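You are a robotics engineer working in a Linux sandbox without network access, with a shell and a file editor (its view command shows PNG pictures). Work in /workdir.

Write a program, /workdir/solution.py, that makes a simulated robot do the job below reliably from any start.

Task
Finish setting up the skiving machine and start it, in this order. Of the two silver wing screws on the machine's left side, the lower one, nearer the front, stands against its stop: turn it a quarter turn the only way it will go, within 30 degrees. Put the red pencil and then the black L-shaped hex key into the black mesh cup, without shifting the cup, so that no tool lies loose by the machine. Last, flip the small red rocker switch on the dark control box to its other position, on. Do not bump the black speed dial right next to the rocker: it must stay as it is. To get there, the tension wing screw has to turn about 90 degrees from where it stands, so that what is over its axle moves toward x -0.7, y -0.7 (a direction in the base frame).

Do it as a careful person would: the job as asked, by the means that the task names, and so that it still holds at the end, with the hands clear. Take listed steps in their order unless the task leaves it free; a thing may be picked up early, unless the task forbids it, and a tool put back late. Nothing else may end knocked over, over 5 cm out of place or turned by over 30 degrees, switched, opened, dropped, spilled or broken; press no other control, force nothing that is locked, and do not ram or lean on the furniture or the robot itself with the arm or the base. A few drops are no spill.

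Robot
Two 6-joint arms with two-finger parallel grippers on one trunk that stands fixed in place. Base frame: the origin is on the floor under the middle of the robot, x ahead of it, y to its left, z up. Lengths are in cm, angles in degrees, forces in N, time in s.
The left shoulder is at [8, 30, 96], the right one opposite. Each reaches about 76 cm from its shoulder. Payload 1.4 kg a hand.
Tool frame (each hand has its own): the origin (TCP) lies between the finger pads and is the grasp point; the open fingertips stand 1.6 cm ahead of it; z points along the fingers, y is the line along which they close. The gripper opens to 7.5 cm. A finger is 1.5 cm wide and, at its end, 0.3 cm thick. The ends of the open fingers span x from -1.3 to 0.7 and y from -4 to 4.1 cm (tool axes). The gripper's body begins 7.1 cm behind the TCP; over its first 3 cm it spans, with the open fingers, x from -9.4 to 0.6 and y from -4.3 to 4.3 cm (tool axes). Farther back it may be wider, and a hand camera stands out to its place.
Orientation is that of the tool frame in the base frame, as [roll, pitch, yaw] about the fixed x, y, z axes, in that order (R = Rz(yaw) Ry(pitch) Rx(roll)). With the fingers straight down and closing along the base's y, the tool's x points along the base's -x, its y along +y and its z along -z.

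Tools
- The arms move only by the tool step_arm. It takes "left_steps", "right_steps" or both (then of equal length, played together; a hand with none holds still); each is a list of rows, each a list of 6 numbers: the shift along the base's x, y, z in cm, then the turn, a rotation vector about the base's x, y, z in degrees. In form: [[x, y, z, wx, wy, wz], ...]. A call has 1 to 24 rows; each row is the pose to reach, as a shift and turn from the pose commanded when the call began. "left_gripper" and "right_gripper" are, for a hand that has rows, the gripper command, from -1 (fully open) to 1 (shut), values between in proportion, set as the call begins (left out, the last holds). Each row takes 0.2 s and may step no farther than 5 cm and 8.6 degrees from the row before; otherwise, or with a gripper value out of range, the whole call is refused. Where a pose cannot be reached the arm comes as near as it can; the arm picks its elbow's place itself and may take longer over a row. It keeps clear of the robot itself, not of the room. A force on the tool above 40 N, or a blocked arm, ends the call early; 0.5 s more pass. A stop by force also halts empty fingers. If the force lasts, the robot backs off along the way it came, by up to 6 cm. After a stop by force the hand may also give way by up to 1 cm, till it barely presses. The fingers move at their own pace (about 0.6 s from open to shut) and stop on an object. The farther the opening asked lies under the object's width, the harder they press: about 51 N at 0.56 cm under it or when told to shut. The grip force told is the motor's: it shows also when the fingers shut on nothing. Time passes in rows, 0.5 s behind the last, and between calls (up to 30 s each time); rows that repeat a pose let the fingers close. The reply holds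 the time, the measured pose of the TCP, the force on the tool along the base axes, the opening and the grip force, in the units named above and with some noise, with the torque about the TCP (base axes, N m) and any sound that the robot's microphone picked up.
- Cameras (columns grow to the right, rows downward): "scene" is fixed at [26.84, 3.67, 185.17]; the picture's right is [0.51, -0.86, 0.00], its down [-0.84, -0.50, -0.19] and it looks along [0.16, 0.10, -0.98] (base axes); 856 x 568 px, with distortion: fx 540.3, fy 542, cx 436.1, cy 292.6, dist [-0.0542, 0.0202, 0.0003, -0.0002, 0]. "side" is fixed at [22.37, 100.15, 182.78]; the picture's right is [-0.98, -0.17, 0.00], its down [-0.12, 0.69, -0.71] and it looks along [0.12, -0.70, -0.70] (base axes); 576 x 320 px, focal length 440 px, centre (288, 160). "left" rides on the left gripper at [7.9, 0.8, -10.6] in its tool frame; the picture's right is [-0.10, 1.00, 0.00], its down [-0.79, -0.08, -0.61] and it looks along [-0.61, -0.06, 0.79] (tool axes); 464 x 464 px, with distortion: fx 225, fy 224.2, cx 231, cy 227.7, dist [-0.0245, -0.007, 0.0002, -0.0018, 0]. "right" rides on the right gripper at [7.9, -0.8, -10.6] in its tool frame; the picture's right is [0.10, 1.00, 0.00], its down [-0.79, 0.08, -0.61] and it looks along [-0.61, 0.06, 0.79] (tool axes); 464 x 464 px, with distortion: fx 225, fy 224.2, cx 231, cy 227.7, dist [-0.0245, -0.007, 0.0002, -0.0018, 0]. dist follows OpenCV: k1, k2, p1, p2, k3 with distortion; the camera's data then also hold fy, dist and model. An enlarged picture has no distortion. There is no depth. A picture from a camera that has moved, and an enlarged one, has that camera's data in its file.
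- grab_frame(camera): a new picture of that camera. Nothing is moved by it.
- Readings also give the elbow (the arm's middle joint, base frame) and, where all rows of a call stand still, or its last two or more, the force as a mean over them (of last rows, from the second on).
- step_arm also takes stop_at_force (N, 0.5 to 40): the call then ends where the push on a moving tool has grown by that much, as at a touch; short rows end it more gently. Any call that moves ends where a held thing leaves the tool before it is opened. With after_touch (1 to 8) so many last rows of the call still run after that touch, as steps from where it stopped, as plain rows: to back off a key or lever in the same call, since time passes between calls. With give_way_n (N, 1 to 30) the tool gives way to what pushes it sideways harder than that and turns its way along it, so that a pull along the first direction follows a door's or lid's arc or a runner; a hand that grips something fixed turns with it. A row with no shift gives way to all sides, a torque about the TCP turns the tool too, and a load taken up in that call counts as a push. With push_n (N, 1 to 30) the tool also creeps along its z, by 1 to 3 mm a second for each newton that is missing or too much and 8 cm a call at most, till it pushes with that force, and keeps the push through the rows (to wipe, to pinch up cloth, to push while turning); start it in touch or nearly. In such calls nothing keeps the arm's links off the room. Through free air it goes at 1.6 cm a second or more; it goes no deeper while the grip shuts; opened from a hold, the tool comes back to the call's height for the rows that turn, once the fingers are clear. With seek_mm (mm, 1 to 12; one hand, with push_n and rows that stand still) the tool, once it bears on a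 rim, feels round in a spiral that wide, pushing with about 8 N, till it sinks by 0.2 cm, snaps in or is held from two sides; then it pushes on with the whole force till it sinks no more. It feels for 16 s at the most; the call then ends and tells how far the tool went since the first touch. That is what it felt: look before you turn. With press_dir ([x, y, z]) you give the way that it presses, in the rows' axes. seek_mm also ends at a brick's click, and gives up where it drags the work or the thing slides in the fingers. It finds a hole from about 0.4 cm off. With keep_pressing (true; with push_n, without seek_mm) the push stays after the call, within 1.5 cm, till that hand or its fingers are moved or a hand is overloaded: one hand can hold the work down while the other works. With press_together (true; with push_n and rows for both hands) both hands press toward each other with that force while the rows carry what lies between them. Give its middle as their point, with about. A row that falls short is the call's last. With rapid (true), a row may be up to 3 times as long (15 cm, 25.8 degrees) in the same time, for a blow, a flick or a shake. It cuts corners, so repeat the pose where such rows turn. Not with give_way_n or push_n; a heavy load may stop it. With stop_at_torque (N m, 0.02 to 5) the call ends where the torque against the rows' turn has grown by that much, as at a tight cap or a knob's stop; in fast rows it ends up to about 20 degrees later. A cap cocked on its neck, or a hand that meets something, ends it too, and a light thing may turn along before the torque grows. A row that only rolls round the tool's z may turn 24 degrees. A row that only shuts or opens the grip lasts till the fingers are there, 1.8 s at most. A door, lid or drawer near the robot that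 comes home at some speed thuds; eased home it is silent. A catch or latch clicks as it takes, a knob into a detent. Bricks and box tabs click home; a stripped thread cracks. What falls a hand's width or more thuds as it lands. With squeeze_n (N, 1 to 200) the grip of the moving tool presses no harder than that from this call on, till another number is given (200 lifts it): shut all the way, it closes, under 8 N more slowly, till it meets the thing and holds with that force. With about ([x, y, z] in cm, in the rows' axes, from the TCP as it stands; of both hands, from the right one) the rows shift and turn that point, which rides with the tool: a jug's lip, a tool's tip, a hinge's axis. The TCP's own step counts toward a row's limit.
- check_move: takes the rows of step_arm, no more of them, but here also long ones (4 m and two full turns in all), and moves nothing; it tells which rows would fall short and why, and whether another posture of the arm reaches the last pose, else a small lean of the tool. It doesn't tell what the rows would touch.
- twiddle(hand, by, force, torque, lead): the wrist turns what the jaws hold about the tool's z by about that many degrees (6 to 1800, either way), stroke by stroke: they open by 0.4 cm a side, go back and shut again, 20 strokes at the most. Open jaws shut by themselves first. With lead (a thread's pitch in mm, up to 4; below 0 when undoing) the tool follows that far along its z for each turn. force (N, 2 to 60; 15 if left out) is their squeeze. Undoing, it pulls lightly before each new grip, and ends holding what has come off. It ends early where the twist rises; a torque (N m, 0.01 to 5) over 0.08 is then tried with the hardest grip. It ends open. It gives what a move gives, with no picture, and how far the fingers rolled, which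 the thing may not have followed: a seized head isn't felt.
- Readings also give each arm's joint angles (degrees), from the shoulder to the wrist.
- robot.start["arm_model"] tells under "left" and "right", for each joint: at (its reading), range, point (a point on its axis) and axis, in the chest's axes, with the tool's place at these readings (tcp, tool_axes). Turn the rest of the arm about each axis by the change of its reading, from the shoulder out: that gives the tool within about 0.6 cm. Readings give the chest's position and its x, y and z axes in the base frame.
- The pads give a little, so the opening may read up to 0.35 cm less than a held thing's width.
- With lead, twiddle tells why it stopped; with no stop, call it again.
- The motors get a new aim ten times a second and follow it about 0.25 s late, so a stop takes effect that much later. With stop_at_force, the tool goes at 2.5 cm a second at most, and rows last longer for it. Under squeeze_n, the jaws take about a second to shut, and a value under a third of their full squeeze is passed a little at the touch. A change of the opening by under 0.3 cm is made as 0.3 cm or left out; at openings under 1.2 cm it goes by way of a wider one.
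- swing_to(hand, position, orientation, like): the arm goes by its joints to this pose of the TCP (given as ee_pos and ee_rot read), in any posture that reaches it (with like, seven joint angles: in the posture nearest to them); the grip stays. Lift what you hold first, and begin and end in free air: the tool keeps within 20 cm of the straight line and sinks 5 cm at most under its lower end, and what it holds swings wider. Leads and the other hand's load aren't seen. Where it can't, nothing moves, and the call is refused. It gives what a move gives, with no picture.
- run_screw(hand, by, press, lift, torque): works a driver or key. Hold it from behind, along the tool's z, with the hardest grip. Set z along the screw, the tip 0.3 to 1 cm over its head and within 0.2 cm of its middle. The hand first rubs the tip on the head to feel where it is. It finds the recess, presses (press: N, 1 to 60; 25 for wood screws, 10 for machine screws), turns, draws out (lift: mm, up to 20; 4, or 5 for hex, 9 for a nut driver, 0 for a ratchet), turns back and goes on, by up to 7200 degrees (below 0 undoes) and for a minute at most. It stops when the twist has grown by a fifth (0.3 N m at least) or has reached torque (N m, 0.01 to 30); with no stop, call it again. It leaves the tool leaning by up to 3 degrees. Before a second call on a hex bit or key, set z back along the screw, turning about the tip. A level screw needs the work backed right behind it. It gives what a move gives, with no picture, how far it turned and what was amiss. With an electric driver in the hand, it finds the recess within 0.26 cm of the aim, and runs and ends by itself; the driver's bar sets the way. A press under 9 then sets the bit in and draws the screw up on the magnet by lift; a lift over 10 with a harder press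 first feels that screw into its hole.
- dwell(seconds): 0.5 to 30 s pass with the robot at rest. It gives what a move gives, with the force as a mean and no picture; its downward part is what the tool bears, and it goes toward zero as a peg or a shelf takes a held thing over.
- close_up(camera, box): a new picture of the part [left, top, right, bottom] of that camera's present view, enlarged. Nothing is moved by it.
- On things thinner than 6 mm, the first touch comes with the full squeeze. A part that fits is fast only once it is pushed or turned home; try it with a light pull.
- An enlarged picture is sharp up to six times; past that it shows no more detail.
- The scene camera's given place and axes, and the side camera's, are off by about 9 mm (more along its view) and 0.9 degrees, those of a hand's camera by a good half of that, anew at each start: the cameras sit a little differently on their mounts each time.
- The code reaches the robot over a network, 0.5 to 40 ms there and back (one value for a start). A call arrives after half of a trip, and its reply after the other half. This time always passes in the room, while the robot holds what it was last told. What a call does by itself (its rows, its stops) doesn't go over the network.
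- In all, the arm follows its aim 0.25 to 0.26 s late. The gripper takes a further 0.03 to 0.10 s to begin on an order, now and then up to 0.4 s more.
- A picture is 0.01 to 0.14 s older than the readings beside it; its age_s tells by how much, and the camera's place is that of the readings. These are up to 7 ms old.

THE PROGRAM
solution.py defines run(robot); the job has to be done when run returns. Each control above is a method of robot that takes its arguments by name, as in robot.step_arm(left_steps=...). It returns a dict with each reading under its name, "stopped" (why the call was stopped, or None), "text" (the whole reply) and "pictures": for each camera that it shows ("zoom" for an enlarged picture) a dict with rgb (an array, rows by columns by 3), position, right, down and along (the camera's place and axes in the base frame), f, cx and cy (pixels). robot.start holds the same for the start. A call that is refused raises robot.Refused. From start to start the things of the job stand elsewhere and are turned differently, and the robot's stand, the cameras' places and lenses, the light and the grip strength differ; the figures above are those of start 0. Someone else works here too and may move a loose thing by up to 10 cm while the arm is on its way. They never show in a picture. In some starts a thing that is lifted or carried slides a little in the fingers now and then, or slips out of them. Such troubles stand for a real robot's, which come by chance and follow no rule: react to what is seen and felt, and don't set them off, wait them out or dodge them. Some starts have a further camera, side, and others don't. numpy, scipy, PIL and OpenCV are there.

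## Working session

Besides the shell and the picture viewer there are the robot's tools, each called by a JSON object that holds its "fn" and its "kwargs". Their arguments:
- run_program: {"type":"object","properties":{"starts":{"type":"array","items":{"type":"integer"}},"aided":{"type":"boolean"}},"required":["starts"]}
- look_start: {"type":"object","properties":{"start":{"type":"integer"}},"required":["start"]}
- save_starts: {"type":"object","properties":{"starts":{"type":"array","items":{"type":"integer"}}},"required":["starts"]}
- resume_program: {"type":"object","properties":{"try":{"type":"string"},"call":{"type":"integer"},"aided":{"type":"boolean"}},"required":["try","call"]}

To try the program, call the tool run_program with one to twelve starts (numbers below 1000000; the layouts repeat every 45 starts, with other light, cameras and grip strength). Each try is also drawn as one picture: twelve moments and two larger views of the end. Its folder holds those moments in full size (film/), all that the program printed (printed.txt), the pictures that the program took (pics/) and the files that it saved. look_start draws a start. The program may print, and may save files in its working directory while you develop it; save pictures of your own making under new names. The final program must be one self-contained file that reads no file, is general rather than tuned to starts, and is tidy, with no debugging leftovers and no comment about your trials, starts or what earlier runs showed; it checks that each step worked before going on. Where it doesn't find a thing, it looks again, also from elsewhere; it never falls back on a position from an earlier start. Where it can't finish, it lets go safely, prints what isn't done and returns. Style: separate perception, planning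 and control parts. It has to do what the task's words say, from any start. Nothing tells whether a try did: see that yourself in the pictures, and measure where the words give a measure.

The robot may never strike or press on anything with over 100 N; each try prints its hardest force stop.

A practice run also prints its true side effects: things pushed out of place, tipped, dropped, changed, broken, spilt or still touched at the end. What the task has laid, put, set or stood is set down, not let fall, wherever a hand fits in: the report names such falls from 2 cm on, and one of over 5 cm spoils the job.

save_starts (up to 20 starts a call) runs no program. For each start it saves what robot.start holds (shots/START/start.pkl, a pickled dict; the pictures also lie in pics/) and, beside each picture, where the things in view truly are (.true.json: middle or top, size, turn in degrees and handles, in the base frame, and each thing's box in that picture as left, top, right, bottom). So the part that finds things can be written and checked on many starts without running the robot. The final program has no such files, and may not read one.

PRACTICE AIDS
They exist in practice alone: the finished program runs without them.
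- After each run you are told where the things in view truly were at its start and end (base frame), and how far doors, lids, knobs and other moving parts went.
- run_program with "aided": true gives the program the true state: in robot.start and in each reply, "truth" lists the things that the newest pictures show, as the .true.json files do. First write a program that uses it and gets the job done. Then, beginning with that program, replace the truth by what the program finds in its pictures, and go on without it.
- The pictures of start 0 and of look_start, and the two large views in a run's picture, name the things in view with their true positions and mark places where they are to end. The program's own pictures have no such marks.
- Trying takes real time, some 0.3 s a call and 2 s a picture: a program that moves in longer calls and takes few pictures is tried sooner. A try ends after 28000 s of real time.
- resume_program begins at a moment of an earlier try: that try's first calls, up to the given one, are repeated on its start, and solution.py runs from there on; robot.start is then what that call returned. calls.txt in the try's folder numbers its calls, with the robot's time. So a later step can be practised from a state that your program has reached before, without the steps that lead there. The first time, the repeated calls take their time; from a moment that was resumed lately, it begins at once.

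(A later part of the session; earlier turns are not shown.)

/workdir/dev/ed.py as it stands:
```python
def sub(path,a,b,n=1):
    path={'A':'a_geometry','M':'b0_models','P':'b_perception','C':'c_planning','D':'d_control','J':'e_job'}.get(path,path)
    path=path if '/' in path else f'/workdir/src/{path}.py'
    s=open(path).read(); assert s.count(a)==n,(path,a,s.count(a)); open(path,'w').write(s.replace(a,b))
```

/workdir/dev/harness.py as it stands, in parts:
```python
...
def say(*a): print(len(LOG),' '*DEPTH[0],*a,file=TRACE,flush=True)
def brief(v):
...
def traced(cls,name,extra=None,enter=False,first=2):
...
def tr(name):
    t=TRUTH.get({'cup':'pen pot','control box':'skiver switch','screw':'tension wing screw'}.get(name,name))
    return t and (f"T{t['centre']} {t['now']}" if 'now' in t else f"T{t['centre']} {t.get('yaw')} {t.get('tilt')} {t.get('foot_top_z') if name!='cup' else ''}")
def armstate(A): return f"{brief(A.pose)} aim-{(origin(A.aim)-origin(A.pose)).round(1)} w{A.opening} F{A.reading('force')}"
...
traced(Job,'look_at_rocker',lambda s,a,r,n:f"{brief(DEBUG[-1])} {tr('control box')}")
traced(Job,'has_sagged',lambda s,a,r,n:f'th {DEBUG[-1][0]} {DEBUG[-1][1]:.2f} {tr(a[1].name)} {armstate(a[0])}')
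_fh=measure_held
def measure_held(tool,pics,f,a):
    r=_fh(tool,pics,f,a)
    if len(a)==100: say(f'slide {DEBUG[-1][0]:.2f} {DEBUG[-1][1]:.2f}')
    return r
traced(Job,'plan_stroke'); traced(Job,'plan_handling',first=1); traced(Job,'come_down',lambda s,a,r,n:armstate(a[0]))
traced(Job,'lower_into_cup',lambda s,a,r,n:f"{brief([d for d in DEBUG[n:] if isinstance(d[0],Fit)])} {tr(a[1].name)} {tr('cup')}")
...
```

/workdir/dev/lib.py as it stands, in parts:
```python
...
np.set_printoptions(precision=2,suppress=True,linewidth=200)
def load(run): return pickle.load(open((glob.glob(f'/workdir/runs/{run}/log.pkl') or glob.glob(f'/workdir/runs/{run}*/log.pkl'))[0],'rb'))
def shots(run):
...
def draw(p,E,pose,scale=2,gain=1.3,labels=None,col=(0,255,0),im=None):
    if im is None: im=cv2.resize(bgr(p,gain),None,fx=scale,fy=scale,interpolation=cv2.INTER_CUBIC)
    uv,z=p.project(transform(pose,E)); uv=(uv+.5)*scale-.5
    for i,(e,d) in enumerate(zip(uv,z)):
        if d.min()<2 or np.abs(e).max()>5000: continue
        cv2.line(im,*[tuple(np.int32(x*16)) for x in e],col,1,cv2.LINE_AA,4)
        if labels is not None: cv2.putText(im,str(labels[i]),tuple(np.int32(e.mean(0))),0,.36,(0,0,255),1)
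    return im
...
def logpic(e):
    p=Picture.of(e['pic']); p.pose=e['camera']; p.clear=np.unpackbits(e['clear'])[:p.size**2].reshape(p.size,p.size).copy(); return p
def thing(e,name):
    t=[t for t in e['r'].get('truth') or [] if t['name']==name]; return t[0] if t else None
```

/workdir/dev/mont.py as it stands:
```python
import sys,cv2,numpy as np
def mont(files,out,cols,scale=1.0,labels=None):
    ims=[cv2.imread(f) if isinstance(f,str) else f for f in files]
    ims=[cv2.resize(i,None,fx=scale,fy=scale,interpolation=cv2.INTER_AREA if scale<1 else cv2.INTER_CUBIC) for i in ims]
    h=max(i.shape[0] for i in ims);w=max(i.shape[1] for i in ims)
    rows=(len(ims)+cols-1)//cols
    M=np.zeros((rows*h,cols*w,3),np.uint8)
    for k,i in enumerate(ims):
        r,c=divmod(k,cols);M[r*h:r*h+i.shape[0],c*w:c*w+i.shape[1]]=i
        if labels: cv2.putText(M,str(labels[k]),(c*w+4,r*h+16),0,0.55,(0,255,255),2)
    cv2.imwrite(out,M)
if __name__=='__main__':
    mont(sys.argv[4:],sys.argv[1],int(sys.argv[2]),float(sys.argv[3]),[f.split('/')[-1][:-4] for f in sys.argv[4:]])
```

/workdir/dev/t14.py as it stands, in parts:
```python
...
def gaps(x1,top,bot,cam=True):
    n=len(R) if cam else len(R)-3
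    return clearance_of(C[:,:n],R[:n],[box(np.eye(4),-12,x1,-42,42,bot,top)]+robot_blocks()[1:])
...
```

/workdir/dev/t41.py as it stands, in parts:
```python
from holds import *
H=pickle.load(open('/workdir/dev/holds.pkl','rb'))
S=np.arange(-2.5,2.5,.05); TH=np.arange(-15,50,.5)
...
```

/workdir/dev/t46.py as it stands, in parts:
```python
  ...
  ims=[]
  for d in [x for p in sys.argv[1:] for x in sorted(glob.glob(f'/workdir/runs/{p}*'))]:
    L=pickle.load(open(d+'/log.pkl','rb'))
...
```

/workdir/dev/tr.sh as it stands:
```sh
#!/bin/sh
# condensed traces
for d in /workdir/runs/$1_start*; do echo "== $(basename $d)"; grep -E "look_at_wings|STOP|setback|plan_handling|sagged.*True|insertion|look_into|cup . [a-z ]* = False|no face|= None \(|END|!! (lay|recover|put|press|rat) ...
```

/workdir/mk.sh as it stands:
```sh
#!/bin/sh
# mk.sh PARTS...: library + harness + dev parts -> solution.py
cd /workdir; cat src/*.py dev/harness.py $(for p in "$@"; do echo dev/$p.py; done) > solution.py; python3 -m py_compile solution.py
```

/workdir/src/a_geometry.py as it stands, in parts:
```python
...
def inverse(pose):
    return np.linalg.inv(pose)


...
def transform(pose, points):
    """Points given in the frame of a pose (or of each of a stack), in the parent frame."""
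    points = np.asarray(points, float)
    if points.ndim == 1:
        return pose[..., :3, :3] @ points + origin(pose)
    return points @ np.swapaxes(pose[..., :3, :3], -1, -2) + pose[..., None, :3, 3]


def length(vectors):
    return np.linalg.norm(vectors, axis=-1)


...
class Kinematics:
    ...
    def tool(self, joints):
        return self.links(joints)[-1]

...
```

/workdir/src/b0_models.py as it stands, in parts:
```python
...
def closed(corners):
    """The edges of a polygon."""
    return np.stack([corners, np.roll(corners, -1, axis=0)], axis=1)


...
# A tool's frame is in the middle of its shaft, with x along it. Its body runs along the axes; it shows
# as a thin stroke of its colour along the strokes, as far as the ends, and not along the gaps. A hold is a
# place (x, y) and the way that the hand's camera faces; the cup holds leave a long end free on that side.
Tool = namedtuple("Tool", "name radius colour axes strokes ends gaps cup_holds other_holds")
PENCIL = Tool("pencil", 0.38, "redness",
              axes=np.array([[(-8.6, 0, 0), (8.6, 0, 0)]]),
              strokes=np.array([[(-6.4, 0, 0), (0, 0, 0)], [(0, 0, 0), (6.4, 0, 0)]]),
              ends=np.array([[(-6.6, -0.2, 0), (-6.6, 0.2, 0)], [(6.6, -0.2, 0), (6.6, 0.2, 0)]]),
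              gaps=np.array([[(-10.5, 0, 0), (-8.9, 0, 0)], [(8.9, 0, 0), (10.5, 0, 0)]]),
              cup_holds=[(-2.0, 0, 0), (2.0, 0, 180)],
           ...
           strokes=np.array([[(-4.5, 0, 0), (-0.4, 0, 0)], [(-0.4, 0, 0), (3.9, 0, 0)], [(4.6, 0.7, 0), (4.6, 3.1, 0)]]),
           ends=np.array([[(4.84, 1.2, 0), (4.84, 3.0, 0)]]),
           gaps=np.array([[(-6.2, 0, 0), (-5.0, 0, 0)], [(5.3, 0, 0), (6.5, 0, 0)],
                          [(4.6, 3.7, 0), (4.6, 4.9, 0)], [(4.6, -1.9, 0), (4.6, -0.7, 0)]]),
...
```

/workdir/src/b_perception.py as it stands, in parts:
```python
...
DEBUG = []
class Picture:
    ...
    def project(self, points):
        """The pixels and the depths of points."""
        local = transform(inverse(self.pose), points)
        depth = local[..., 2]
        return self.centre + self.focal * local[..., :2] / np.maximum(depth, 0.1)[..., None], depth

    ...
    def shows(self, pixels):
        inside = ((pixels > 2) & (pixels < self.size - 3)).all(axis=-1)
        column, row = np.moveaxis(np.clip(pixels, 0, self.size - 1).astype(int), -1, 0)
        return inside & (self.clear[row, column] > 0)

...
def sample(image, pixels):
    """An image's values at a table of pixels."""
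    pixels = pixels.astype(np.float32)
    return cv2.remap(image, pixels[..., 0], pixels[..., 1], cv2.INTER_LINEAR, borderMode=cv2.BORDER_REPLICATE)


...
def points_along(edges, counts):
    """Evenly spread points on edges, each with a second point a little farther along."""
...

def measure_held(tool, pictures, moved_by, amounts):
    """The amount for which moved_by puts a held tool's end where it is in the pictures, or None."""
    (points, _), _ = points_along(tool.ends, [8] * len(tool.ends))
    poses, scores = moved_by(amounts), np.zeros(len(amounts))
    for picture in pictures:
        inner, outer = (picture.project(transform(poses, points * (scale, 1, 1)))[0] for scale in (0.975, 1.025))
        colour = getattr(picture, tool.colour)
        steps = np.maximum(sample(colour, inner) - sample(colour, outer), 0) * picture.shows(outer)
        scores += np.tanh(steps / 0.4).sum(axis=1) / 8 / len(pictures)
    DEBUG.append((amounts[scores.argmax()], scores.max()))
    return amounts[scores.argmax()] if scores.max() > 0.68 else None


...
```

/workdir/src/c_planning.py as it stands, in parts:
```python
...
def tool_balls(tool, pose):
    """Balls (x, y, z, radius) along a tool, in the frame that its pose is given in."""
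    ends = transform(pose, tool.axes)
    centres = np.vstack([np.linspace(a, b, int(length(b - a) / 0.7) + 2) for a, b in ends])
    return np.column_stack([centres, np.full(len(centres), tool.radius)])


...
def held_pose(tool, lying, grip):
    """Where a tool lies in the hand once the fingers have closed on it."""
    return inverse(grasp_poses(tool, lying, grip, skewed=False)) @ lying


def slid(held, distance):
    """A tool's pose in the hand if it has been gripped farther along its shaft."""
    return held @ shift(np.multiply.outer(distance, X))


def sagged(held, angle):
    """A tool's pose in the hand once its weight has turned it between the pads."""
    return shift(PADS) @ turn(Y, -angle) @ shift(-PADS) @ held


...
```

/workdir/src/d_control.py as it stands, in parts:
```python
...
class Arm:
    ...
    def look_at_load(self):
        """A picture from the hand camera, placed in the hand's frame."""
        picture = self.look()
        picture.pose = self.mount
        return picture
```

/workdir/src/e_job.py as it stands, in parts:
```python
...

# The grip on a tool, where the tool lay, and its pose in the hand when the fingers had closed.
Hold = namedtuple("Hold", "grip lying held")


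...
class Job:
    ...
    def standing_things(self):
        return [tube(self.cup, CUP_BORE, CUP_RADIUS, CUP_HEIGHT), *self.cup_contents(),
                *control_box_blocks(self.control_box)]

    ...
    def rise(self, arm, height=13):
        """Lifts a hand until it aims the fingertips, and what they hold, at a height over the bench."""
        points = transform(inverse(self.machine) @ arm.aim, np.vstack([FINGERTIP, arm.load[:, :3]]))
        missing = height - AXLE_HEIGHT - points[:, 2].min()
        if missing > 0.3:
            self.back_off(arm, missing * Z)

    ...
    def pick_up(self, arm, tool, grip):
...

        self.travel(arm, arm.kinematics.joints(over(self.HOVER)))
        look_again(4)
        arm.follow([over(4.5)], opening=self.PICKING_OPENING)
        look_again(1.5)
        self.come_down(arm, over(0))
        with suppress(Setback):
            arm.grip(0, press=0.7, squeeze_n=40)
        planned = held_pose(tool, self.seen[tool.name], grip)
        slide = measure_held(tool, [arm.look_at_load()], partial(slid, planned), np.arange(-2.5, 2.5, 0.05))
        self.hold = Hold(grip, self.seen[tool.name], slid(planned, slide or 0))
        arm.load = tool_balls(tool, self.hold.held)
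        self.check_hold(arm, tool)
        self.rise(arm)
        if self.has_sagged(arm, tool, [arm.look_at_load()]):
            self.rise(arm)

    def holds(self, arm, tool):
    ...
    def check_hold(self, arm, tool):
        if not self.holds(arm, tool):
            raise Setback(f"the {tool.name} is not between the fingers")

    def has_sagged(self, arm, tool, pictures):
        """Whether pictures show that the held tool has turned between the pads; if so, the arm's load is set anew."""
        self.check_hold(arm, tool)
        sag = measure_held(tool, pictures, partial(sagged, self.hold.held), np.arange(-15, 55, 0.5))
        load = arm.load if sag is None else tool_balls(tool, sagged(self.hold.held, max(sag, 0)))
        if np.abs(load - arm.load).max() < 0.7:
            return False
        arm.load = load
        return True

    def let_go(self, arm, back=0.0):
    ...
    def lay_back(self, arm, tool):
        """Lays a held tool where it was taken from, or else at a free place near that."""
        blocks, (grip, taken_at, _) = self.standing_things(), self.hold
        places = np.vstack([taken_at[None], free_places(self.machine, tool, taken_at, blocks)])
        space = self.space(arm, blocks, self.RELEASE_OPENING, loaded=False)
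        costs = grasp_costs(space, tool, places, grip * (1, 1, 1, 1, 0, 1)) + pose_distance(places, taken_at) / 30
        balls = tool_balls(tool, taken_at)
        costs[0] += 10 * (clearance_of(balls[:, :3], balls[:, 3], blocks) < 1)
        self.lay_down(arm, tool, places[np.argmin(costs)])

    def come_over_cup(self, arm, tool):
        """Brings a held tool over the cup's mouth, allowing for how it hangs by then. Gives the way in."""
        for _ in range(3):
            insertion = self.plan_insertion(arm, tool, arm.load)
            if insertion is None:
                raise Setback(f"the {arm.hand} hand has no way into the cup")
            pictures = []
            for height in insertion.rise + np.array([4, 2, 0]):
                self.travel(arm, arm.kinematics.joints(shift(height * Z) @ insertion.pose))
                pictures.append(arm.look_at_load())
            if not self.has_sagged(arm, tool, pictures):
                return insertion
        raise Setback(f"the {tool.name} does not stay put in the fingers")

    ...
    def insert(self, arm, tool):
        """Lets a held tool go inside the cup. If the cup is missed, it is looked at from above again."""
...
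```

```bash
cd /workdir && sed -n '/put_away pencil/,/press_rocker/p' runs/032_start16/trace.txt | cut -c1-240; cat > dev/t47.py <<'EOF'
# when the cup truly moved
from lib import *
import os
for d in [x for p in sys.argv[1:] for x in sorted(glob.glob(f'/workdir/runs/{p}*'))]:
    L=pickle.load(open(d+'/log.pkl','rb')); last=None
    for i,e in enumerate(L):
        t='pic' in e and thing(e,'pen pot')
        if t:
            if last and length(np.subtract(t['centre'],last[1]))>0.15: print(os.path.basename(d),last[0],'->',i,np.subtract(t['centre'],last[1]),e['stack'][2:-2])
            last=i,t['centre']
EOF
cd dev; python3 t47.py 032
```

```text
91  > put_away pencil
95   spot L pencil = <[25.4 14.2 78.4] 70> (0.98 1.00) T[26.0, 14.6, 78.4] 70.0 0 [78.0, 78.8]
97   spot L pencil = <[25.6 14.2 78.4] 71> (1.00) T[26.0, 14.6, 78.4] 70.0 0 [78.0, 78.8]
100   spot R cup = <[48.7 -0.8 78.2] 0> (81/0.89) T[49.4, -0.9, 82.9] -104.0 0 
100   plan_handling pencil = (L [  2.   0. 180.  20.   0.   0.] None 0.00) 
100   > pick_up L pencil [  2.   0. 180.  20.   0.   0.]
103    spot L pencil = <[25.5 14.6 78.4] 70> (0.99) T[26.0, 14.6, 78.4] 70.0 0 [78.0, 78.8]
105    spot L pencil = <[25.6 14.7 78.4] 70> (0.99) T[26.0, 14.6, 78.4] 70.0 0 [78.0, 78.8]
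108    come_down L <[26.5 17.1 79.4] -110> = None <[26.3 17.2 80. ] -110> aim-[-0.1  0.   0. ] w3.27 F[ 1.7 -0.6  0.2]
110    slide -1.90 0.78
112    has_sagged L pencil = True th 22.0 0.78 T[25.5, 14.7, 90.9] 69.0 1 [90.5, 91.3] <[26.1 17.1 92.6] -110> aim-[0.2 0.  0.3] w0.62 F[ 0.4  0.7 -1.9]
113   > insert L pencil
117    spot L cup = <[49.  -0.8 78.9] 0> (58/0.62) T[49.4, -0.9, 82.9] -104.0 0 
117     insertion (<[47.4 -2.  93.2] 136> 11.29 0.00) dip 46.0 gap 0.5
124     has_sagged L pencil = False th 22.0 0.86 T[48.1, -1.6, 100.1] -55.0 62 [92.5, 107.6] <[ 47.4  -2.  103.7] 137> aim-[-0.   0.   0.8] w0.62 F[ 5.5 -5.   2.8]
132    lower_into_cup L pencil = False ((21/0.88 [ 0.  -0.3  0. ]) (23/0.79 [ 0.  -0.3 -0. ]) (30/0.88 [ 0.2 -0.3 -0.1]) (18/0.43 [0.4 0.1 0.6])) T[48.0, -1.5, 89.9] -55.0 66 [82.4, 97.4] T[51.2, -1.9, 82.9] -103.0 0 
136    spot L cup = <[50.9 -1.5 79. ] 0> (65/0.71) T[51.2, -1.9, 82.9] -103.0 0 
136    !! insert the pencil may have pushed the cup
136   setback the pencil may have pushed the cup
136   > recover L pencil
136    > lay_down L pencil <[25.6 14.7 78.4] 70>
140     come_down L <[26.5 17.1 79.4] -110> = None <[26.4 17.2 80.1] -110> aim-[ 0.1 -0.  -0.2] w0.57 F[ 0.8 -1.6  0.3]
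147   spot L pencil = <[25.3 14.1 78.4] 71> (0.99) T[25.7, 14.7, 78.4] 69.0 18 [77.9, 78.9]
150   spot R cup = <[50.5 -1.8 78.2] 0> (74/0.82) T[51.2, -1.9, 82.9] -103.0 0 
150   plan_handling pencil = (L [  2.   0. 180.  20.   0.   0.] None 0.01) 
150   > pick_up L pencil [  2.   0. 180.  20.   0.   0.]
153    spot L pencil = <[25.4 14.7 78.4] 69> (1.00) T[25.7, 14.7, 78.4] 69.0 18 [77.9, 78.9]
155    spot L pencil = <[25.5 14.7 78.4] 68> (0.99) T[25.7, 14.7, 78.4] 69.0 18 [77.9, 78.9]
157    come_down L <[26.4 17.1 79.4] -112> = None <[26.5 17.1 80. ] -112> aim-[-0.1 -0.  -0.1] w3.21 F[ 2.2 -0.5  0.8]
159    slide 0.40 0.97
161    has_sagged L pencil = False th -0.5 0.96 T[25.7, 14.6, 91.0] 67.0 19 [90.5, 91.5] <[26.3 17.1 92.7] -112> aim-[ 0.1 -0.   0.3] w0.57 F[ 0.5 -0.6 -3.2]
161   > insert L pencil
164    spot L cup = <[50.8 -1.8 79. ] 0> (61/0.66) T[51.2, -1.9, 82.9] -103.0 0 
164     insertion (<[50.8 -2.1 90.9] 104> 11.22 0.00) dip 32.0 gap 0.6
171     has_sagged L pencil = False th -0.5 0.97 T[51.7, -2.6, 97.9] -90.0 79 [89.4, 106.4] <[ 50.8  -1.9 101.6] 106> aim-[-0.  -0.2  0.6] w0.57 F[ 3.5 -1.7 -0.2]
178    lower_into_cup L pencil = True ((14/0.93 [ 0.1 -0.1  0. ]) (16/0.84 [ 0.1 -0.1 -0.1]) (24/0.89 [ 0.2 -0.3 -0.3]) (33/0.89 [ 0.3 -0.4 -0.3])) T[51.6, -2.6, 87.3] -95.0 81 [78.9, 95.8] T[51.2, -1.9, 82.9] -103.0 0 
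187    spot R cup = <[50.8 -1.5 78.6] 0> (73/0.80) T[51.2, -1.9, 82.9] -103.0 0 
190    spot R cup = <[51.1 -1.7 78.6] 0> (72/0.79) T[51.2, -1.9, 82.9] -103.0 0 
191   look_into_cup pencil = True (0.99 0.92) [-0.3 -1.7  7.5] T[50.8, -3.4, 85.5] -104.0 120 [78.3, 92.8] T[51.2, -1.9, 82.9] -103.0 0 
191  > put_away hex key
196   spot L hex key = <[40.3 -8.6 78.2] -28> (0.93 0.99) T[40.9, -6.7, 78.2] -29.0 0 [78.0, 78.5]
199   spot R hex key = <[39.8 -7.8 78.2] -26> (0.98) T[40.9, -6.7, 78.2] -29.0 0 [78.0, 78.5]
201   spot R cup = <[50.8 -1.7 78.5] 0> (71/0.79) T[51.2, -1.9, 82.9] -103.0 0 
201   plan_handling hex key = (R [-3.5  0.   0.  30.   0.   0. ] None 2.02) 
201   > pick_up R hex key [-3.5  0.   0.  30.   0.   0. ]
203    spot R hex key = <[39.8 -7.4 78.2] -27> (0.98) T[40.9, -6.7, 78.2] -29.0 0 [78.0, 78.5]
205    spot R hex key = <[39.7 -7.3 78.2] -28> (0.97) T[40.9, -6.7, 78.2] -29.0 0 [78.0, 78.5]
209    come_down R <[35.9 -5.3 79.3] -28> = None <[36.1 -5.  80.2] -28> aim-[-0.8 -0.3 -0. ] w3.16 F[ 1.   1.2 -0.6]
211    slide -0.35 0.95
213    has_sagged R hex key = False th 0.0 0.98 T[40.8, -6.9, 90.0] -29.0 2 [89.7, 90.3] <[36.  -5.4 92.1] -27> aim-[-0.7  0.   0.7] w0.43 F[ 0.5  0.1 -2.1]
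213   > insert R hex key
216    spot R cup = <[50.9 -1.4 78.7] 0> (64/0.70) T[51.2, -1.9, 82.9] -103.0 0 
216     insertion (<[51.4 -1.  89. ] 155> 10.93 1.89) dip 29.0 gap 0.9
223     has_sagged R hex key = False th -0.5 0.69 T[52.6, -2.1, 95.5] 65.0 92 [90.5, 100.5] <[ 51.1  -0.9 100.4] 155> aim-[ 0.3 -0.1 -0.5] w0.43 F[0.2 1.2 1.5]
230    lower_into_cup R hex key = True ((11/0.92 [-0.1 -0.5 -0.2]) (15/0.75 [-0.  -0.4 -0.4]) (22/0.79 [ 0.4 -0.4 -0.6]) (26/0.90 [ 0.4 -0.2 -0.5])) T[53.0, -2.3, 84.1] 64.0 93 [79.1, 89.1] T[51.2, -1.9, 82.9] -103.0 0 
237    spot R cup = <[50.9 -1.6 78.2] 0> (68/0.72) T[51.2, -1.9, 82.9] -103.0 0 
241    spot R cup = <[50.7 -1.9 78.1] 0> (70/0.77) T[51.2, -1.9, 82.9] -103.0 0 
242   look_into_cup hex key = True (0.98 0.38 0.92 0.88) [-0.4 -1.7  7.5] T[50.6, -3.5, 85.6] -96.0 119 [78.3, 92.9] T[51.2, -1.9, 82.9] -103.0 0 
242  > press_rocker
032_start16 128 -> 131 [ 1.7 -1.   0. ] ['put_away', 'insert', 'lower_into_cup']
032_start18 93 -> 95 [ 4.3 -5.   0. ] ['put_away', 'pick_up', 'look_again', 'spot', 'look']
```

```bash
cd /workdir && cat > dev/t48.py <<'EOF'
# slide score profiles for the pencil
from lib import *
import os
ims=[];tags=[]
for d in [x for p in sys.argv[1:] for x in sorted(glob.glob(f'/workdir/runs/{p}*'))]:
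    L=pickle.load(open(d+'/log.pkl','rb'))
    for i,e in enumerate(L):
        if 'pic' in e and e['stack'][-4:-2]==['pick_up','look_at_load'] and (nx:=[x for x in L[i+1:i+5] if x.get('hold')]) and nx[0]['hold'][1][2,3]>78.33:
            grip,lying,held=nx[0]['hold']; planned=held_pose(PENCIL,lying,grip)
            p=logpic(e); p.pose=inverse(e['tool'])@e['camera']
            am=np.arange(-2.5,2.5,0.05); sc=[]
            for a in am: measure_held(PENCIL,[p],partial(slid,planned),np.array([a])); sc.append(DEBUG[-1][1])
            sc=np.array(sc); pk=[k for k in range(1,99) if sc[k]>=sc[max(k-8,0):k+9].max() and sc[k]>0.4]
            t=thing(e,'pencil')
            print(os.path.basename(d),i,grip[:4],t and t['tilt'],[(round(float(am[k]),2),round(float(sc[k]),2)) for k in pk])
            im=draw(p,PENCIL.ends,held,scale=1); ims.append(cv2.resize(im,(464,464))); tags.append(os.path.basename(d)+f' {i}')
mont(ims[:12],'/workdir/v/a.png',4,0.75,tags[:12])
EOF
cd dev; python3 t48.py 032_start16 032_start2 032_start6 032_start1[4789] 031 030 029
```

```text
032_start16 109 [  2.   0. 180.  20.] 0 [(-1.9, 0.78), (0.3, 0.61)]
032_start16 158 [  2.   0. 180.  20.] 19 [(-1.9, 0.79), (0.4, 0.97)]
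032_start16 160 [  2.   0. 180.  20.] 19 [(-1.95, 0.73), (0.35, 0.96)]
032_start20 124 [  2.   0. 180.  20.] 1 [(-1.25, 0.77), (1.05, 0.91)]
032_start20 126 [  2.   0. 180.  20.] 1 [(-1.25, 0.76), (1.0, 0.82)]
032_start21 108 [-2.  0.  0. 20.] 22 [(-2.3, 0.42), (0.95, 0.64), (2.1, 0.44)]
032_start21 110 [-2.  0.  0. 20.] 22 [(0.95, 0.68), (2.1, 0.41)]
032_start6 191 [  2.   0. 180.  10.] 1 [(-2.05, 0.79), (0.3, 0.93)]
032_start6 193 [  2.   0. 180.  10.] 2 [(-2.05, 0.8), (0.3, 0.95)]
032_start14 100 [  2.   0. 180.  20.] 0 [(-2.0, 0.75), (0.3, 0.94)]
032_start14 102 [  2.   0. 180.  20.] 1 [(-2.05, 0.75), (0.3, 0.96)]
032_start17 101 [  2.   0. 180.  20.] 0 [(-0.85, 0.95)]
032_start18 102 [  2.   0. 180.  20.] 1 [(-0.35, 0.47), (0.85, 0.78)]
032_start18 104 [  2.   0. 180.  20.] 4 [(-0.35, 0.45), (0.9, 0.86)]
032_start19 143 [-2.  0.  0. 10.] 1 [(1.5, 0.85)]
032_start19 145 [-2.  0.  0. 10.] 2 [(1.45, 0.89)]
031_start0 120 [-2.  0.  0. 20.] 17 [(-0.45, 0.97), (1.85, 0.76)]
031_start0 122 [-2.  0.  0. 20.] 16 [(-0.35, 0.84), (1.85, 0.75)]
031_start10 122 [-2.  0.  0. 30.] 1 [(0.35, 0.77)]
031_start10 124 [-2.  0.  0. 30.] 1 [(0.35, 0.67), (1.5, 0.43)]
031_start11 104 [  2.   0. 180.  20.] 1 [(-2.1, 0.74), (0.2, 0.93)]
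031_start11 106 [  2.   0. 180.  20.] 1 [(-2.15, 0.74), (0.25, 0.96)]
031_start13 295 [-2.  0.  0. 20.] 0 [(0.65, 0.86), (1.85, 0.42)]
031_start13 297 [-2.  0.  0. 20.] 3 [(0.65, 0.89), (1.85, 0.43)]
031_start2 103 [-2.  0.  0. 20.] 1 [(0.85, 0.63)]
031_start2 105 [-2.  0.  0. 20.] 1 [(0.85, 0.68)]
031_start3 181 [  2.   0. 180.  20.] 1 [(-1.85, 0.76), (0.4, 0.95)]
031_start3 183 [  2.   0. 180.  20.] 2 [(-1.85, 0.78), (0.4, 0.96)]
031_start8 156 [  2.   0. 180.  30.] 5 [(-0.4, 0.81)]
031_start8 158 [  2.   0. 180.  30.] 24 [(0.05, 0.69)]
030_start15 239 [-2.  0.  0. 20.] 1 [(0.6, 0.85), (1.85, 0.41)]
030_start15 241 [-2.  0.  0. 20.] 0 [(0.6, 0.86)]
030_start23 144 [  2.   0. 180.  30.] 8 []
030_start23 146 [  2.   0. 180.  30.] 7 []
030_start38 118 [-2.  0.  0. 20.] 0 [(0.75, 0.84)]
030_start38 120 [-2.  0.  0. 20.] 1 [(0.75, 0.85)]
030_start39 172 [-2.  0.  0. 20.] 2 [(0.8, 0.88), (1.95, 0.41)]
030_start39 174 [-2.  0.  0. 20.] 0 [(0.8, 0.88)]
030_start46 149 [  2.   0. 180.  20.] 1 [(0.15, 0.97)]
030_start46 151 [  2.   0. 180.  20.] 3 [(0.15, 0.97)]
030_start7 124 [-2.  0.  0. 20.] 2 []
030_start7 127 [-2.  0.  0. 20.] 2 []
029_start1 182 [  2.   0. 180.  10.] 21 [(-2.05, 0.66), (0.2, 0.92)]
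029_start1 184 [  2.   0. 180.  10.] 21 [(-2.1, 0.74), (0.2, 0.86)]
029_start1 316 [-3.5  0.   0.  30. ] 112 []
029_start4 155 [  2.   0. 180.  20.] 1 [(-2.15, 0.43), (-0.9, 0.86)]
029_start4 157 [  2.   0. 180.  20.] 1 [(-2.15, 0.44), (-0.9, 0.88)]
029_start7 149 [-2.  0.  0. 20.] 1 [(-0.4, 0.97)]
029_start7 151 [-2.  0.  0. 20.] 1 [(-0.4, 0.97)]
029_start7 311 [-3.5  0.   0.  30. ] 116 []
029_start7 313 [-3.5  0.   0.  30. ] 116 []
029_start9 167 [  2.   0. 180.  10.] 1 [(0.45, 0.96)]
029_start9 169 [  2.   0. 180.  10.] 1 [(0.45, 0.96)]
029_start9 249 [-3.5  0.   0.  30. ] 123 []
029_start9 251 [-3.5  0.   0.  30. ] 123 []
```

View /workdir/v/a.png

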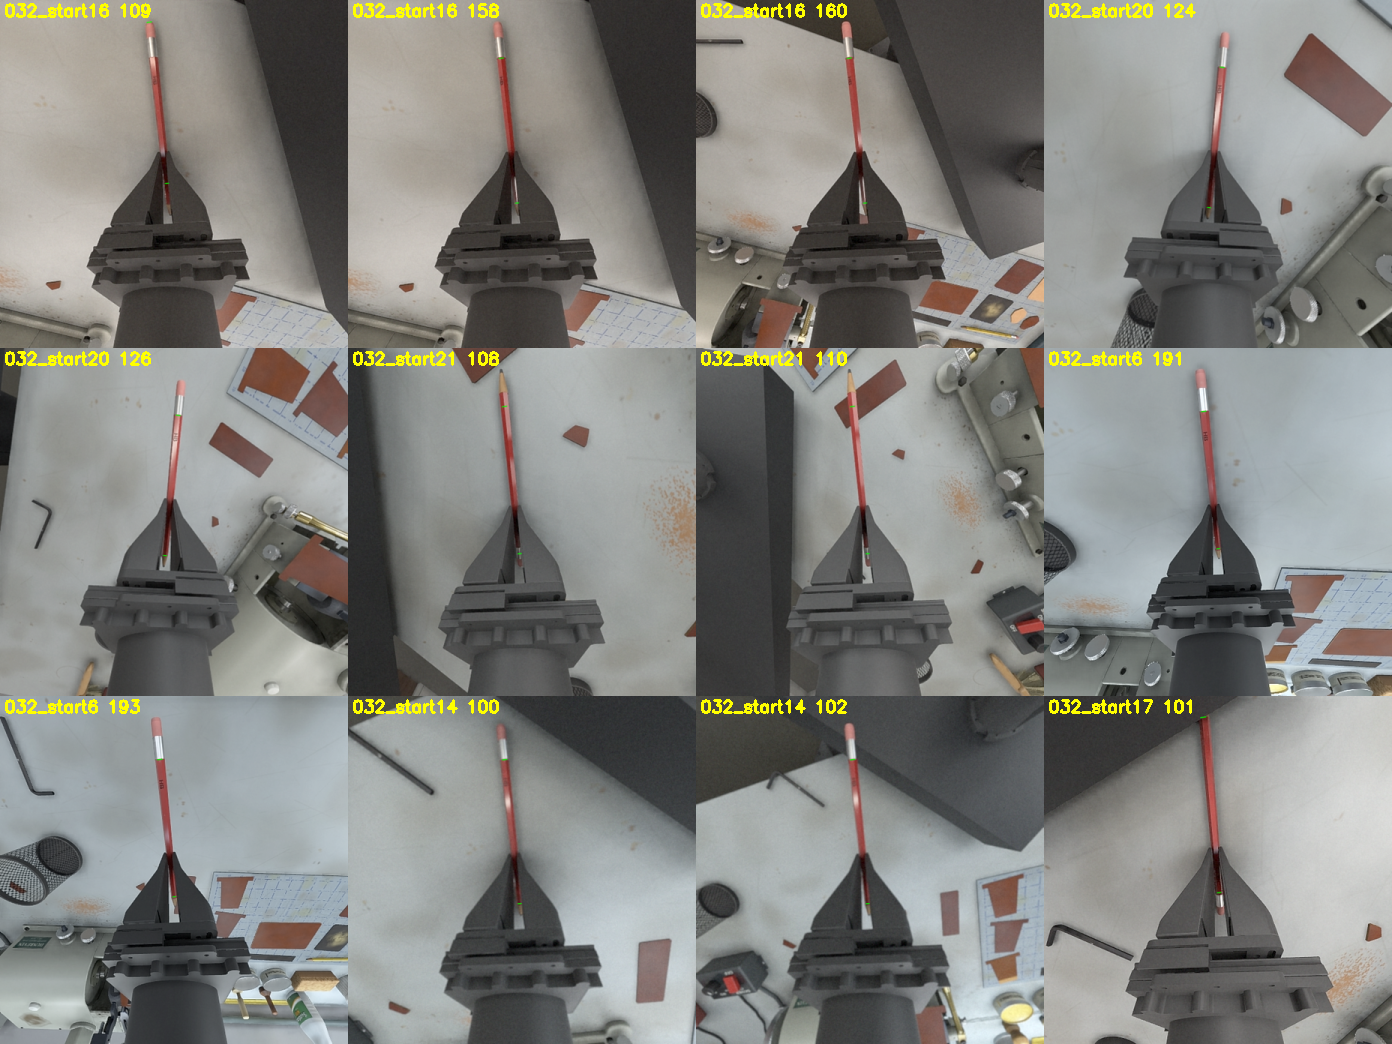

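```bash
cd /workdir && cat > dev/t49.py <<'EOF'
# variants of the end score for the pencil
from lib import *
import os
def prof(p,poses,ins,outs,red,k=0.4):
    (points,_),_=points_along(PENCIL.ends,[8,8]); c=p.redness
    S=lambda s: sample(c,p.project(transform(poses,points*(s,1,1)))[0])
    inner=red([S(s) for s in ins],axis=0); outer=np.mean([S(s) for s in outs],axis=0)
    return (np.tanh(np.maximum(inner-outer,0)*p.shows(p.project(transform(poses,points*(outs[-1],1,1)))[0])/k)).sum(1)/8
V=[((0.975,),(1.025,),np.min),((0.975,0.8),(1.025,),np.min),((0.975,0.88,0.8,0.72),(1.025,),np.mean),((0.975,0.88,0.8,0.72),(1.025,1.1),np.mean)]
for d in [x for p in sys.argv[1:] for x in sorted(glob.glob(f'/workdir/runs/{p}*'))]:
    L=pickle.load(open(d+'/log.pkl','rb'))
    for i,e in enumerate(L):
        if 'pic' in e and e['stack'][-4:-2]==['pick_up','look_at_load'] and not e.get('hold') and (nx:=[x for x in L[i+1:i+5] if x.get('hold')]) and nx[0]['hold'][1][2,3]>78.33 and abs(nx[0]['hold'][0][0])==2:
            grip,lying,held=nx[0]['hold']; planned=held_pose(PENCIL,lying,grip)
            p=logpic(e); p.pose=inverse(e['tool'])@e['camera']
            am=np.arange(-2.5,2.5,0.05); out=[]
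            for v in V:
                sc=prof(p,slid(planned,am),*v); b=sc.argmax(); r=sc[np.abs(am-am[b])>0.9].max()
                out.append(f'{am[b]:5.2f} {sc[b]:.2f}/{r:.2f}')
            print(f'{os.path.basename(d):12s}{i:4d}',' | '.join(out))
EOF
cd dev; python3 t49.py 032 031 030 029
```

```text
032_start14  100  0.30 0.94/0.75 |  0.30 0.94/0.08 |  0.30 0.94/0.74 |  0.30 0.94/0.47
032_start16  109 -1.90 0.78/0.61 |  0.30 0.61/0.34 |  0.35 0.84/0.51 |  0.35 0.85/0.59
032_start16  158  0.40 0.97/0.79 |  0.35 0.97/0.16 |  0.35 0.97/0.80 |  0.35 0.97/0.54
032_start17  101 -0.85 0.95/0.11 | -0.85 0.94/0.05 | -0.85 0.95/0.08 | -0.85 0.95/0.08
032_start18  102  0.85 0.78/0.47 |  0.85 0.77/0.47 | -0.35 0.79/0.78 |  0.20 0.79/0.59
032_start19  143  1.50 0.85/0.07 |  1.50 0.85/0.05 |  1.55 0.86/0.11 |  1.55 0.87/0.10
032_start20  124  1.05 0.91/0.77 |  0.95 0.87/0.09 |  1.00 0.87/0.66 |  1.00 0.87/0.50
032_start21  108  0.95 0.64/0.44 |  0.95 0.64/0.44 |  2.10 0.76/0.66 |  1.60 0.73/0.54
032_start6   191  0.30 0.93/0.79 |  0.30 0.93/0.29 |  0.20 0.94/0.73 |  0.35 0.94/0.51
031_start0   120 -0.45 0.97/0.76 | -0.45 0.97/0.09 | -0.40 0.98/0.83 | -0.40 0.98/0.60
031_start10  122  0.35 0.77/0.35 |  0.35 0.76/0.35 |  0.35 0.78/0.77 |  1.00 0.80/0.62
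031_start11  104  0.20 0.93/0.74 |  0.15 0.92/0.08 |  0.15 0.91/0.71 |  0.20 0.92/0.45
031_start13  295  0.65 0.86/0.42 |  0.65 0.86/0.42 |  0.65 0.87/0.83 |  0.65 0.88/0.84
031_start2   103  0.85 0.63/0.28 |  0.85 0.63/0.28 |  0.85 0.73/0.70 |  0.85 0.74/0.17
031_start3   181  0.40 0.95/0.76 |  0.40 0.95/0.06 |  0.35 0.95/0.74 |  0.40 0.95/0.47
031_start8   156 -0.40 0.81/0.35 | -0.40 0.81/0.35 | -0.40 0.83/0.79 | -0.40 0.85/0.80
030_start15  239  0.60 0.85/0.41 |  0.60 0.85/0.41 |  0.65 0.87/0.82 |  0.65 0.88/0.83
030_start23  144 -2.00 0.29/0.25 | -2.00 0.29/0.25 | -2.00 0.54/0.42 | -2.00 0.55/0.47
030_start38  118  0.75 0.84/0.38 |  0.75 0.84/0.38 |  0.75 0.85/0.81 |  0.75 0.86/0.82
030_start39  172  0.80 0.88/0.41 |  0.80 0.88/0.41 |  0.80 0.90/0.85 |  0.80 0.91/0.86
030_start46  149  0.15 0.97/0.27 |  0.15 0.96/0.25 |  0.15 0.97/0.81 |  0.15 0.97/0.55
030_start7   124 -2.40 0.19/0.17 | -2.40 0.19/0.17 | -1.55 0.41/0.32 | -1.80 0.45/0.38
029_start1   182  0.20 0.92/0.66 |  0.20 0.92/0.11 |  0.20 0.94/0.75 |  0.20 0.94/0.50
029_start4   155 -0.90 0.86/0.43 | -0.90 0.86/0.43 | -0.95 0.87/0.83 | -0.95 0.87/0.84
029_start7   149 -0.40 0.97/0.17 | -0.40 0.97/0.17 | -0.40 0.97/0.80 | -0.40 0.97/0.58
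029_start9   167  0.45 0.96/0.29 |  0.45 0.96/0.13 |  0.30 0.96/0.78 |  0.45 0.96/0.52
```

```bash
cd /workdir && grep -h "slide" runs/03[0-2]*/trace.txt | awk '{printf "%s/%s ", $3,$4}'; echo; cat > /tmp/e.py <<'EOF'
import sys; sys.path.insert(0,'/workdir/dev')
from ed import sub
sub('M','''# as a thin stroke of its colour along the strokes, as far as the ends, and not along the gaps. A hold is a
# place (x, y) and the way that the hand's camera faces; the cup holds leave a long end free on that side.
Tool = namedtuple("Tool", "name radius colour axes strokes ends gaps cup_holds other_holds")
''','''# as a thin stroke of its colour along the strokes, and not along the gaps. The colour stops at the ends, and
# is unbroken for the inset before them. A hold is a place (x, y) and the way that the hand's camera faces;
# the cup holds leave a long end free on that side.
Tool = namedtuple("Tool", "name radius colour axes strokes ends inset gaps cup_holds other_holds")
''')
sub('M','''[(6.6, -0.2, 0), (6.6, 0.2, 0)]]),
''','''[(6.6, -0.2, 0), (6.6, 0.2, 0)]]), inset=1.3,
''')
sub('M','''ends=np.array([[(4.84, 1.2, 0), (4.84, 3.0, 0)]]),
''','''ends=np.array([[(4.84, 1.2, 0), (4.84, 3.0, 0)]]), inset=0.2,
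''')
sub('P','''def measure_held(tool, pictures, moved_by, amounts):
''','''def measure_held(tool, pictures, moved_by, amounts, least_score):
''')
sub('P','''    poses, scores = moved_by(amounts), np.zeros(len(amounts))
    for picture in pictures:
        inner, outer = (picture.project(transform(poses, points * (scale, 1, 1)))[0] for scale in (0.975, 1.025))
        colour = getattr(picture, tool.colour)
        steps = np.maximum(sample(colour, inner) - sample(colour, outer), 0) * picture.shows(outer)
        scores += np.tanh(steps / 0.4).sum(axis=1) / 8 / len(pictures)
    DEBUG.append((amounts[scores.argmax()], scores.max()))
    return amounts[scores.argmax()] if scores.max() > 0.68 else None
''','''    probes = [transform(moved_by(amounts), points + beyond * np.sign(points) * X) for beyond in (-tool.inset, -0.14, 0.14)]
    scores = np.zeros(len(amounts))
    for picture in pictures:
        pixels, _ = picture.project(np.array(probes))
        deep, inner, outer = (sample(getattr(picture, tool.colour), each) for each in pixels)
        steps = np.maximum(np.minimum(deep, inner) - outer, 0) * picture.shows(pixels[-1])
        scores += np.tanh(steps / 0.4).sum(axis=1) / 8 / len(pictures)
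    DEBUG.append((amounts[scores.argmax()], scores.max()))
    return amounts[scores.argmax()] if scores.max() > least_score else None
''')
sub('J','''# The grip on a tool, where the tool lay, and its pose in the hand when the fingers had closed.
Hold = namedtuple("Hold", "grip lying held")
''','''# The grip on a tool, where the tool lay, and how far along its shaft the fingers missed that grip (once seen).
Hold = namedtuple("Hold", "grip lying slide")
''')
sub('J','''        planned = held_pose(tool, self.seen[tool.name], grip)
        slide = measure_held(tool, [arm.look_at_load()], partial(slid, planned), np.arange(-2.5, 2.5, 0.05))
        self.hold = Hold(grip, self.seen[tool.name], slid(planned, slide or 0))
        arm.load = tool_balls(tool, self.hold.held)
        self.check_hold(arm, tool)
        self.rise(arm)
        if self.has_sagged(arm, tool, [arm.look_at_load()]):
            self.rise(arm)
''','''        self.hold = Hold(grip, self.seen[tool.name], None)
        arm.load = tool_balls(tool, held_pose(tool, self.hold.lying, grip))
        for _ in range(2):
            self.measure_load(arm, tool, [arm.look_at_load()])
            self.rise(arm)
''')
sub('J','''    def has_sagged(self, arm, tool, pictures):
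        """Whether pictures show that the held tool has turned between the pads; if so, the arm's load is set anew."""
        self.check_hold(arm, tool)
        sag = measure_held(tool, pictures, partial(sagged, self.hold.held), np.arange(-15, 55, 0.5))
        load = arm.load if sag is None else tool_balls(tool, sagged(self.hold.held, max(sag, 0)))
        if np.abs(load - arm.load).max() < 0.7:
            return False
        arm.load = load
        return True
''','''    def measure_load(self, arm, tool, pictures):
        """Sets an arm's load by pictures of the held tool. Gives the distance by which that has changed.

        The first sight of the tool's end tells where it has been gripped, later ones how far it has sagged.
        """
        self.check_hold(arm, tool)
        planned = held_pose(tool, self.hold.lying, self.hold.grip)
        if self.hold.slide is None:
            slide = measure_held(tool, pictures, partial(slid, planned), np.arange(-2, 2, 0.05), 0.58)
            self.hold = self.hold._replace(slide=slide)
        held, before = slid(planned, self.hold.slide or 0), arm.load
        sag = measure_held(tool, pictures, partial(sagged, held), np.arange(-15, 55, 0.5), 0.58 if tool is PENCIL else 0.68)
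        if sag is not None:
            arm.load = tool_balls(tool, sagged(held, max(sag, 0)))
        return np.abs(arm.load - before).max()
''')
sub('J','''            if not self.has_sagged(arm, tool, pictures):
''','''            if self.measure_load(arm, tool, pictures) < 0.7:
''')
EOF
python3 /tmp/e.py
```

```text
0.60/0.85 1.50/0.10 -0.15/0.94 -2.00/0.29 1.40/0.03 -0.30/0.94 0.75/0.84 2.40/0.08 -0.20/0.94 0.80/0.88 2.45/0.13 -0.25/0.95 0.15/0.97 2.15/0.07 -0.65/0.94 -2.40/0.19 -2.50/0.00 -0.15/0.96 -0.45/0.97 0.25/0.81 0.35/0.77 -2.50/0.00 -0.40/0.97 0.20/0.93 0.15/0.91 0.65/0.86 -0.00/0.92 0.85/0.63 0.30/0.86 0.40/0.95 -0.35/0.94 -0.40/0.81 -1.95/0.01 -0.15/0.94 -2.50/0.00 -0.05/0.95 0.30/0.94 -0.10/0.91 -1.90/0.78 0.40/0.97 -0.35/0.95 -0.85/0.95 -0.15/0.97 0.85/0.78 -0.30/0.91 1.50/0.85 2.45/0.07 -0.25/0.93 1.05/0.91 -0.20/0.93 0.95/0.64 0.15/0.98 -0.25/0.95 0.30/0.93 -2.50/0.00 0.35/0.94 
```

```bash
cd /workdir && cat > /tmp/e.py <<'EOF'
import sys; sys.path.insert(0,'/workdir/dev')
from ed import sub
sub('J','''# The grip on a tool, where the tool lay, and how far along its shaft the fingers missed that grip (once seen).
Hold = namedtuple("Hold", "grip lying slide")
''','''# The grip on a tool and where the tool lay; how far along its shaft the fingers missed that grip (None
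# until seen), and by what angle it has sagged between them.
Hold = namedtuple("Hold", "grip lying slide sag")
''')
sub('J','Hold(grip, self.seen[tool.name], None)','Hold(grip, self.seen[tool.name], None, 0)')
sub('J','''        planned = held_pose(tool, self.hold.lying, self.hold.grip)
        if self.hold.slide is None:
            slide = measure_held(tool, pictures, partial(slid, planned), np.arange(-2, 2, 0.05), 0.58)
            self.hold = self.hold._replace(slide=slide)
        held, before = slid(planned, self.hold.slide or 0), arm.load
        sag = measure_held(tool, pictures, partial(sagged, held), np.arange(-15, 55, 0.5), 0.58 if tool is PENCIL else 0.68)
        if sag is not None:
            arm.load = tool_balls(tool, sagged(held, max(sag, 0)))
        return np.abs(arm.load - before).max()
''','''        planned, slide = held_pose(tool, self.hold.lying, self.hold.grip), self.hold.slide
        if slide is None:
            slide = measure_held(tool, pictures, partial(slid, planned), np.arange(-2, 2, 0.05), 0.58)
        held = slid(planned, slide or 0)
        sag = measure_held(tool, pictures, partial(sagged, held), np.arange(-15, 55, 0.5), 0.68)
        self.hold = self.hold._replace(slide=slide, sag=self.hold.sag if sag is None else max(sag, 0))
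        before, arm.load = arm.load, tool_balls(tool, sagged(held, self.hold.sag))
        return np.abs(arm.load - before).max()
''')
sub('J','blocks, (grip, taken_at, _) = self.standing_things(), self.hold','blocks, grip, taken_at = self.standing_things(), self.hold.grip, self.hold.lying')
sub('/workdir/dev/harness.py','''traced(Job,'has_sagged',lambda s,a,r,n:f'th {DEBUG[-1][0]} {DEBUG[-1][1]:.2f} {tr(a[1].name)} {armstate(a[0])}')
_fh=measure_held
def measure_held(tool,pics,f,a):
    r=_fh(tool,pics,f,a)
    if len(a)==100: say(f'slide {DEBUG[-1][0]:.2f} {DEBUG[-1][1]:.2f}')
    return r
''','''traced(Job,'measure_load',lambda s,a,r,n:f'{"SAG" if s.hold.sag>4 else ""} {brief(DEBUG[n:])} {tr(a[1].name)} {armstate(a[0])}')
''')
sub('/workdir/dev/tr.sh','sagged.*True','SAG')
EOF
python3 /tmp/e.py; ./mk.sh none; grep -n "hold" src/e_job.py | head -40
```

```text
39:        self.hold = None  # how the tool in hand was taken
105:        """Lifts a hand until it aims the fingertips, and what they hold, at a height over the bench."""
375:        self.hold = Hold(grip, self.seen[tool.name], None, 0)
376:        arm.load = tool_balls(tool, held_pose(tool, self.hold.lying, grip))
381:    def holds(self, arm, tool):
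384:    def check_hold(self, arm, tool):
385:        if not self.holds(arm, tool):
393:        self.check_hold(arm, tool)
394:        planned, slide = held_pose(tool, self.hold.lying, self.hold.grip), self.hold.slide
399:        self.hold = self.hold._replace(slide=slide, sag=self.hold.sag if sag is None else max(sag, 0))
400:        before, arm.load = arm.load, tool_balls(tool, sagged(held, self.hold.sag))
413:        pose = place @ inverse(held_pose(tool, self.hold.lying, self.hold.grip))
415:        self.check_hold(arm, tool)
422:        blocks, grip, taken_at = self.standing_things(), self.hold.grip, self.hold.lying
452:            self.check_hold(arm, tool)
468:            self.check_hold(arm, tool)
478:        """Gets a hand clear after a setback; what it still holds is laid back on the bench. Returns whether it was."""
481:            if not self.holds(arm, tool):
```

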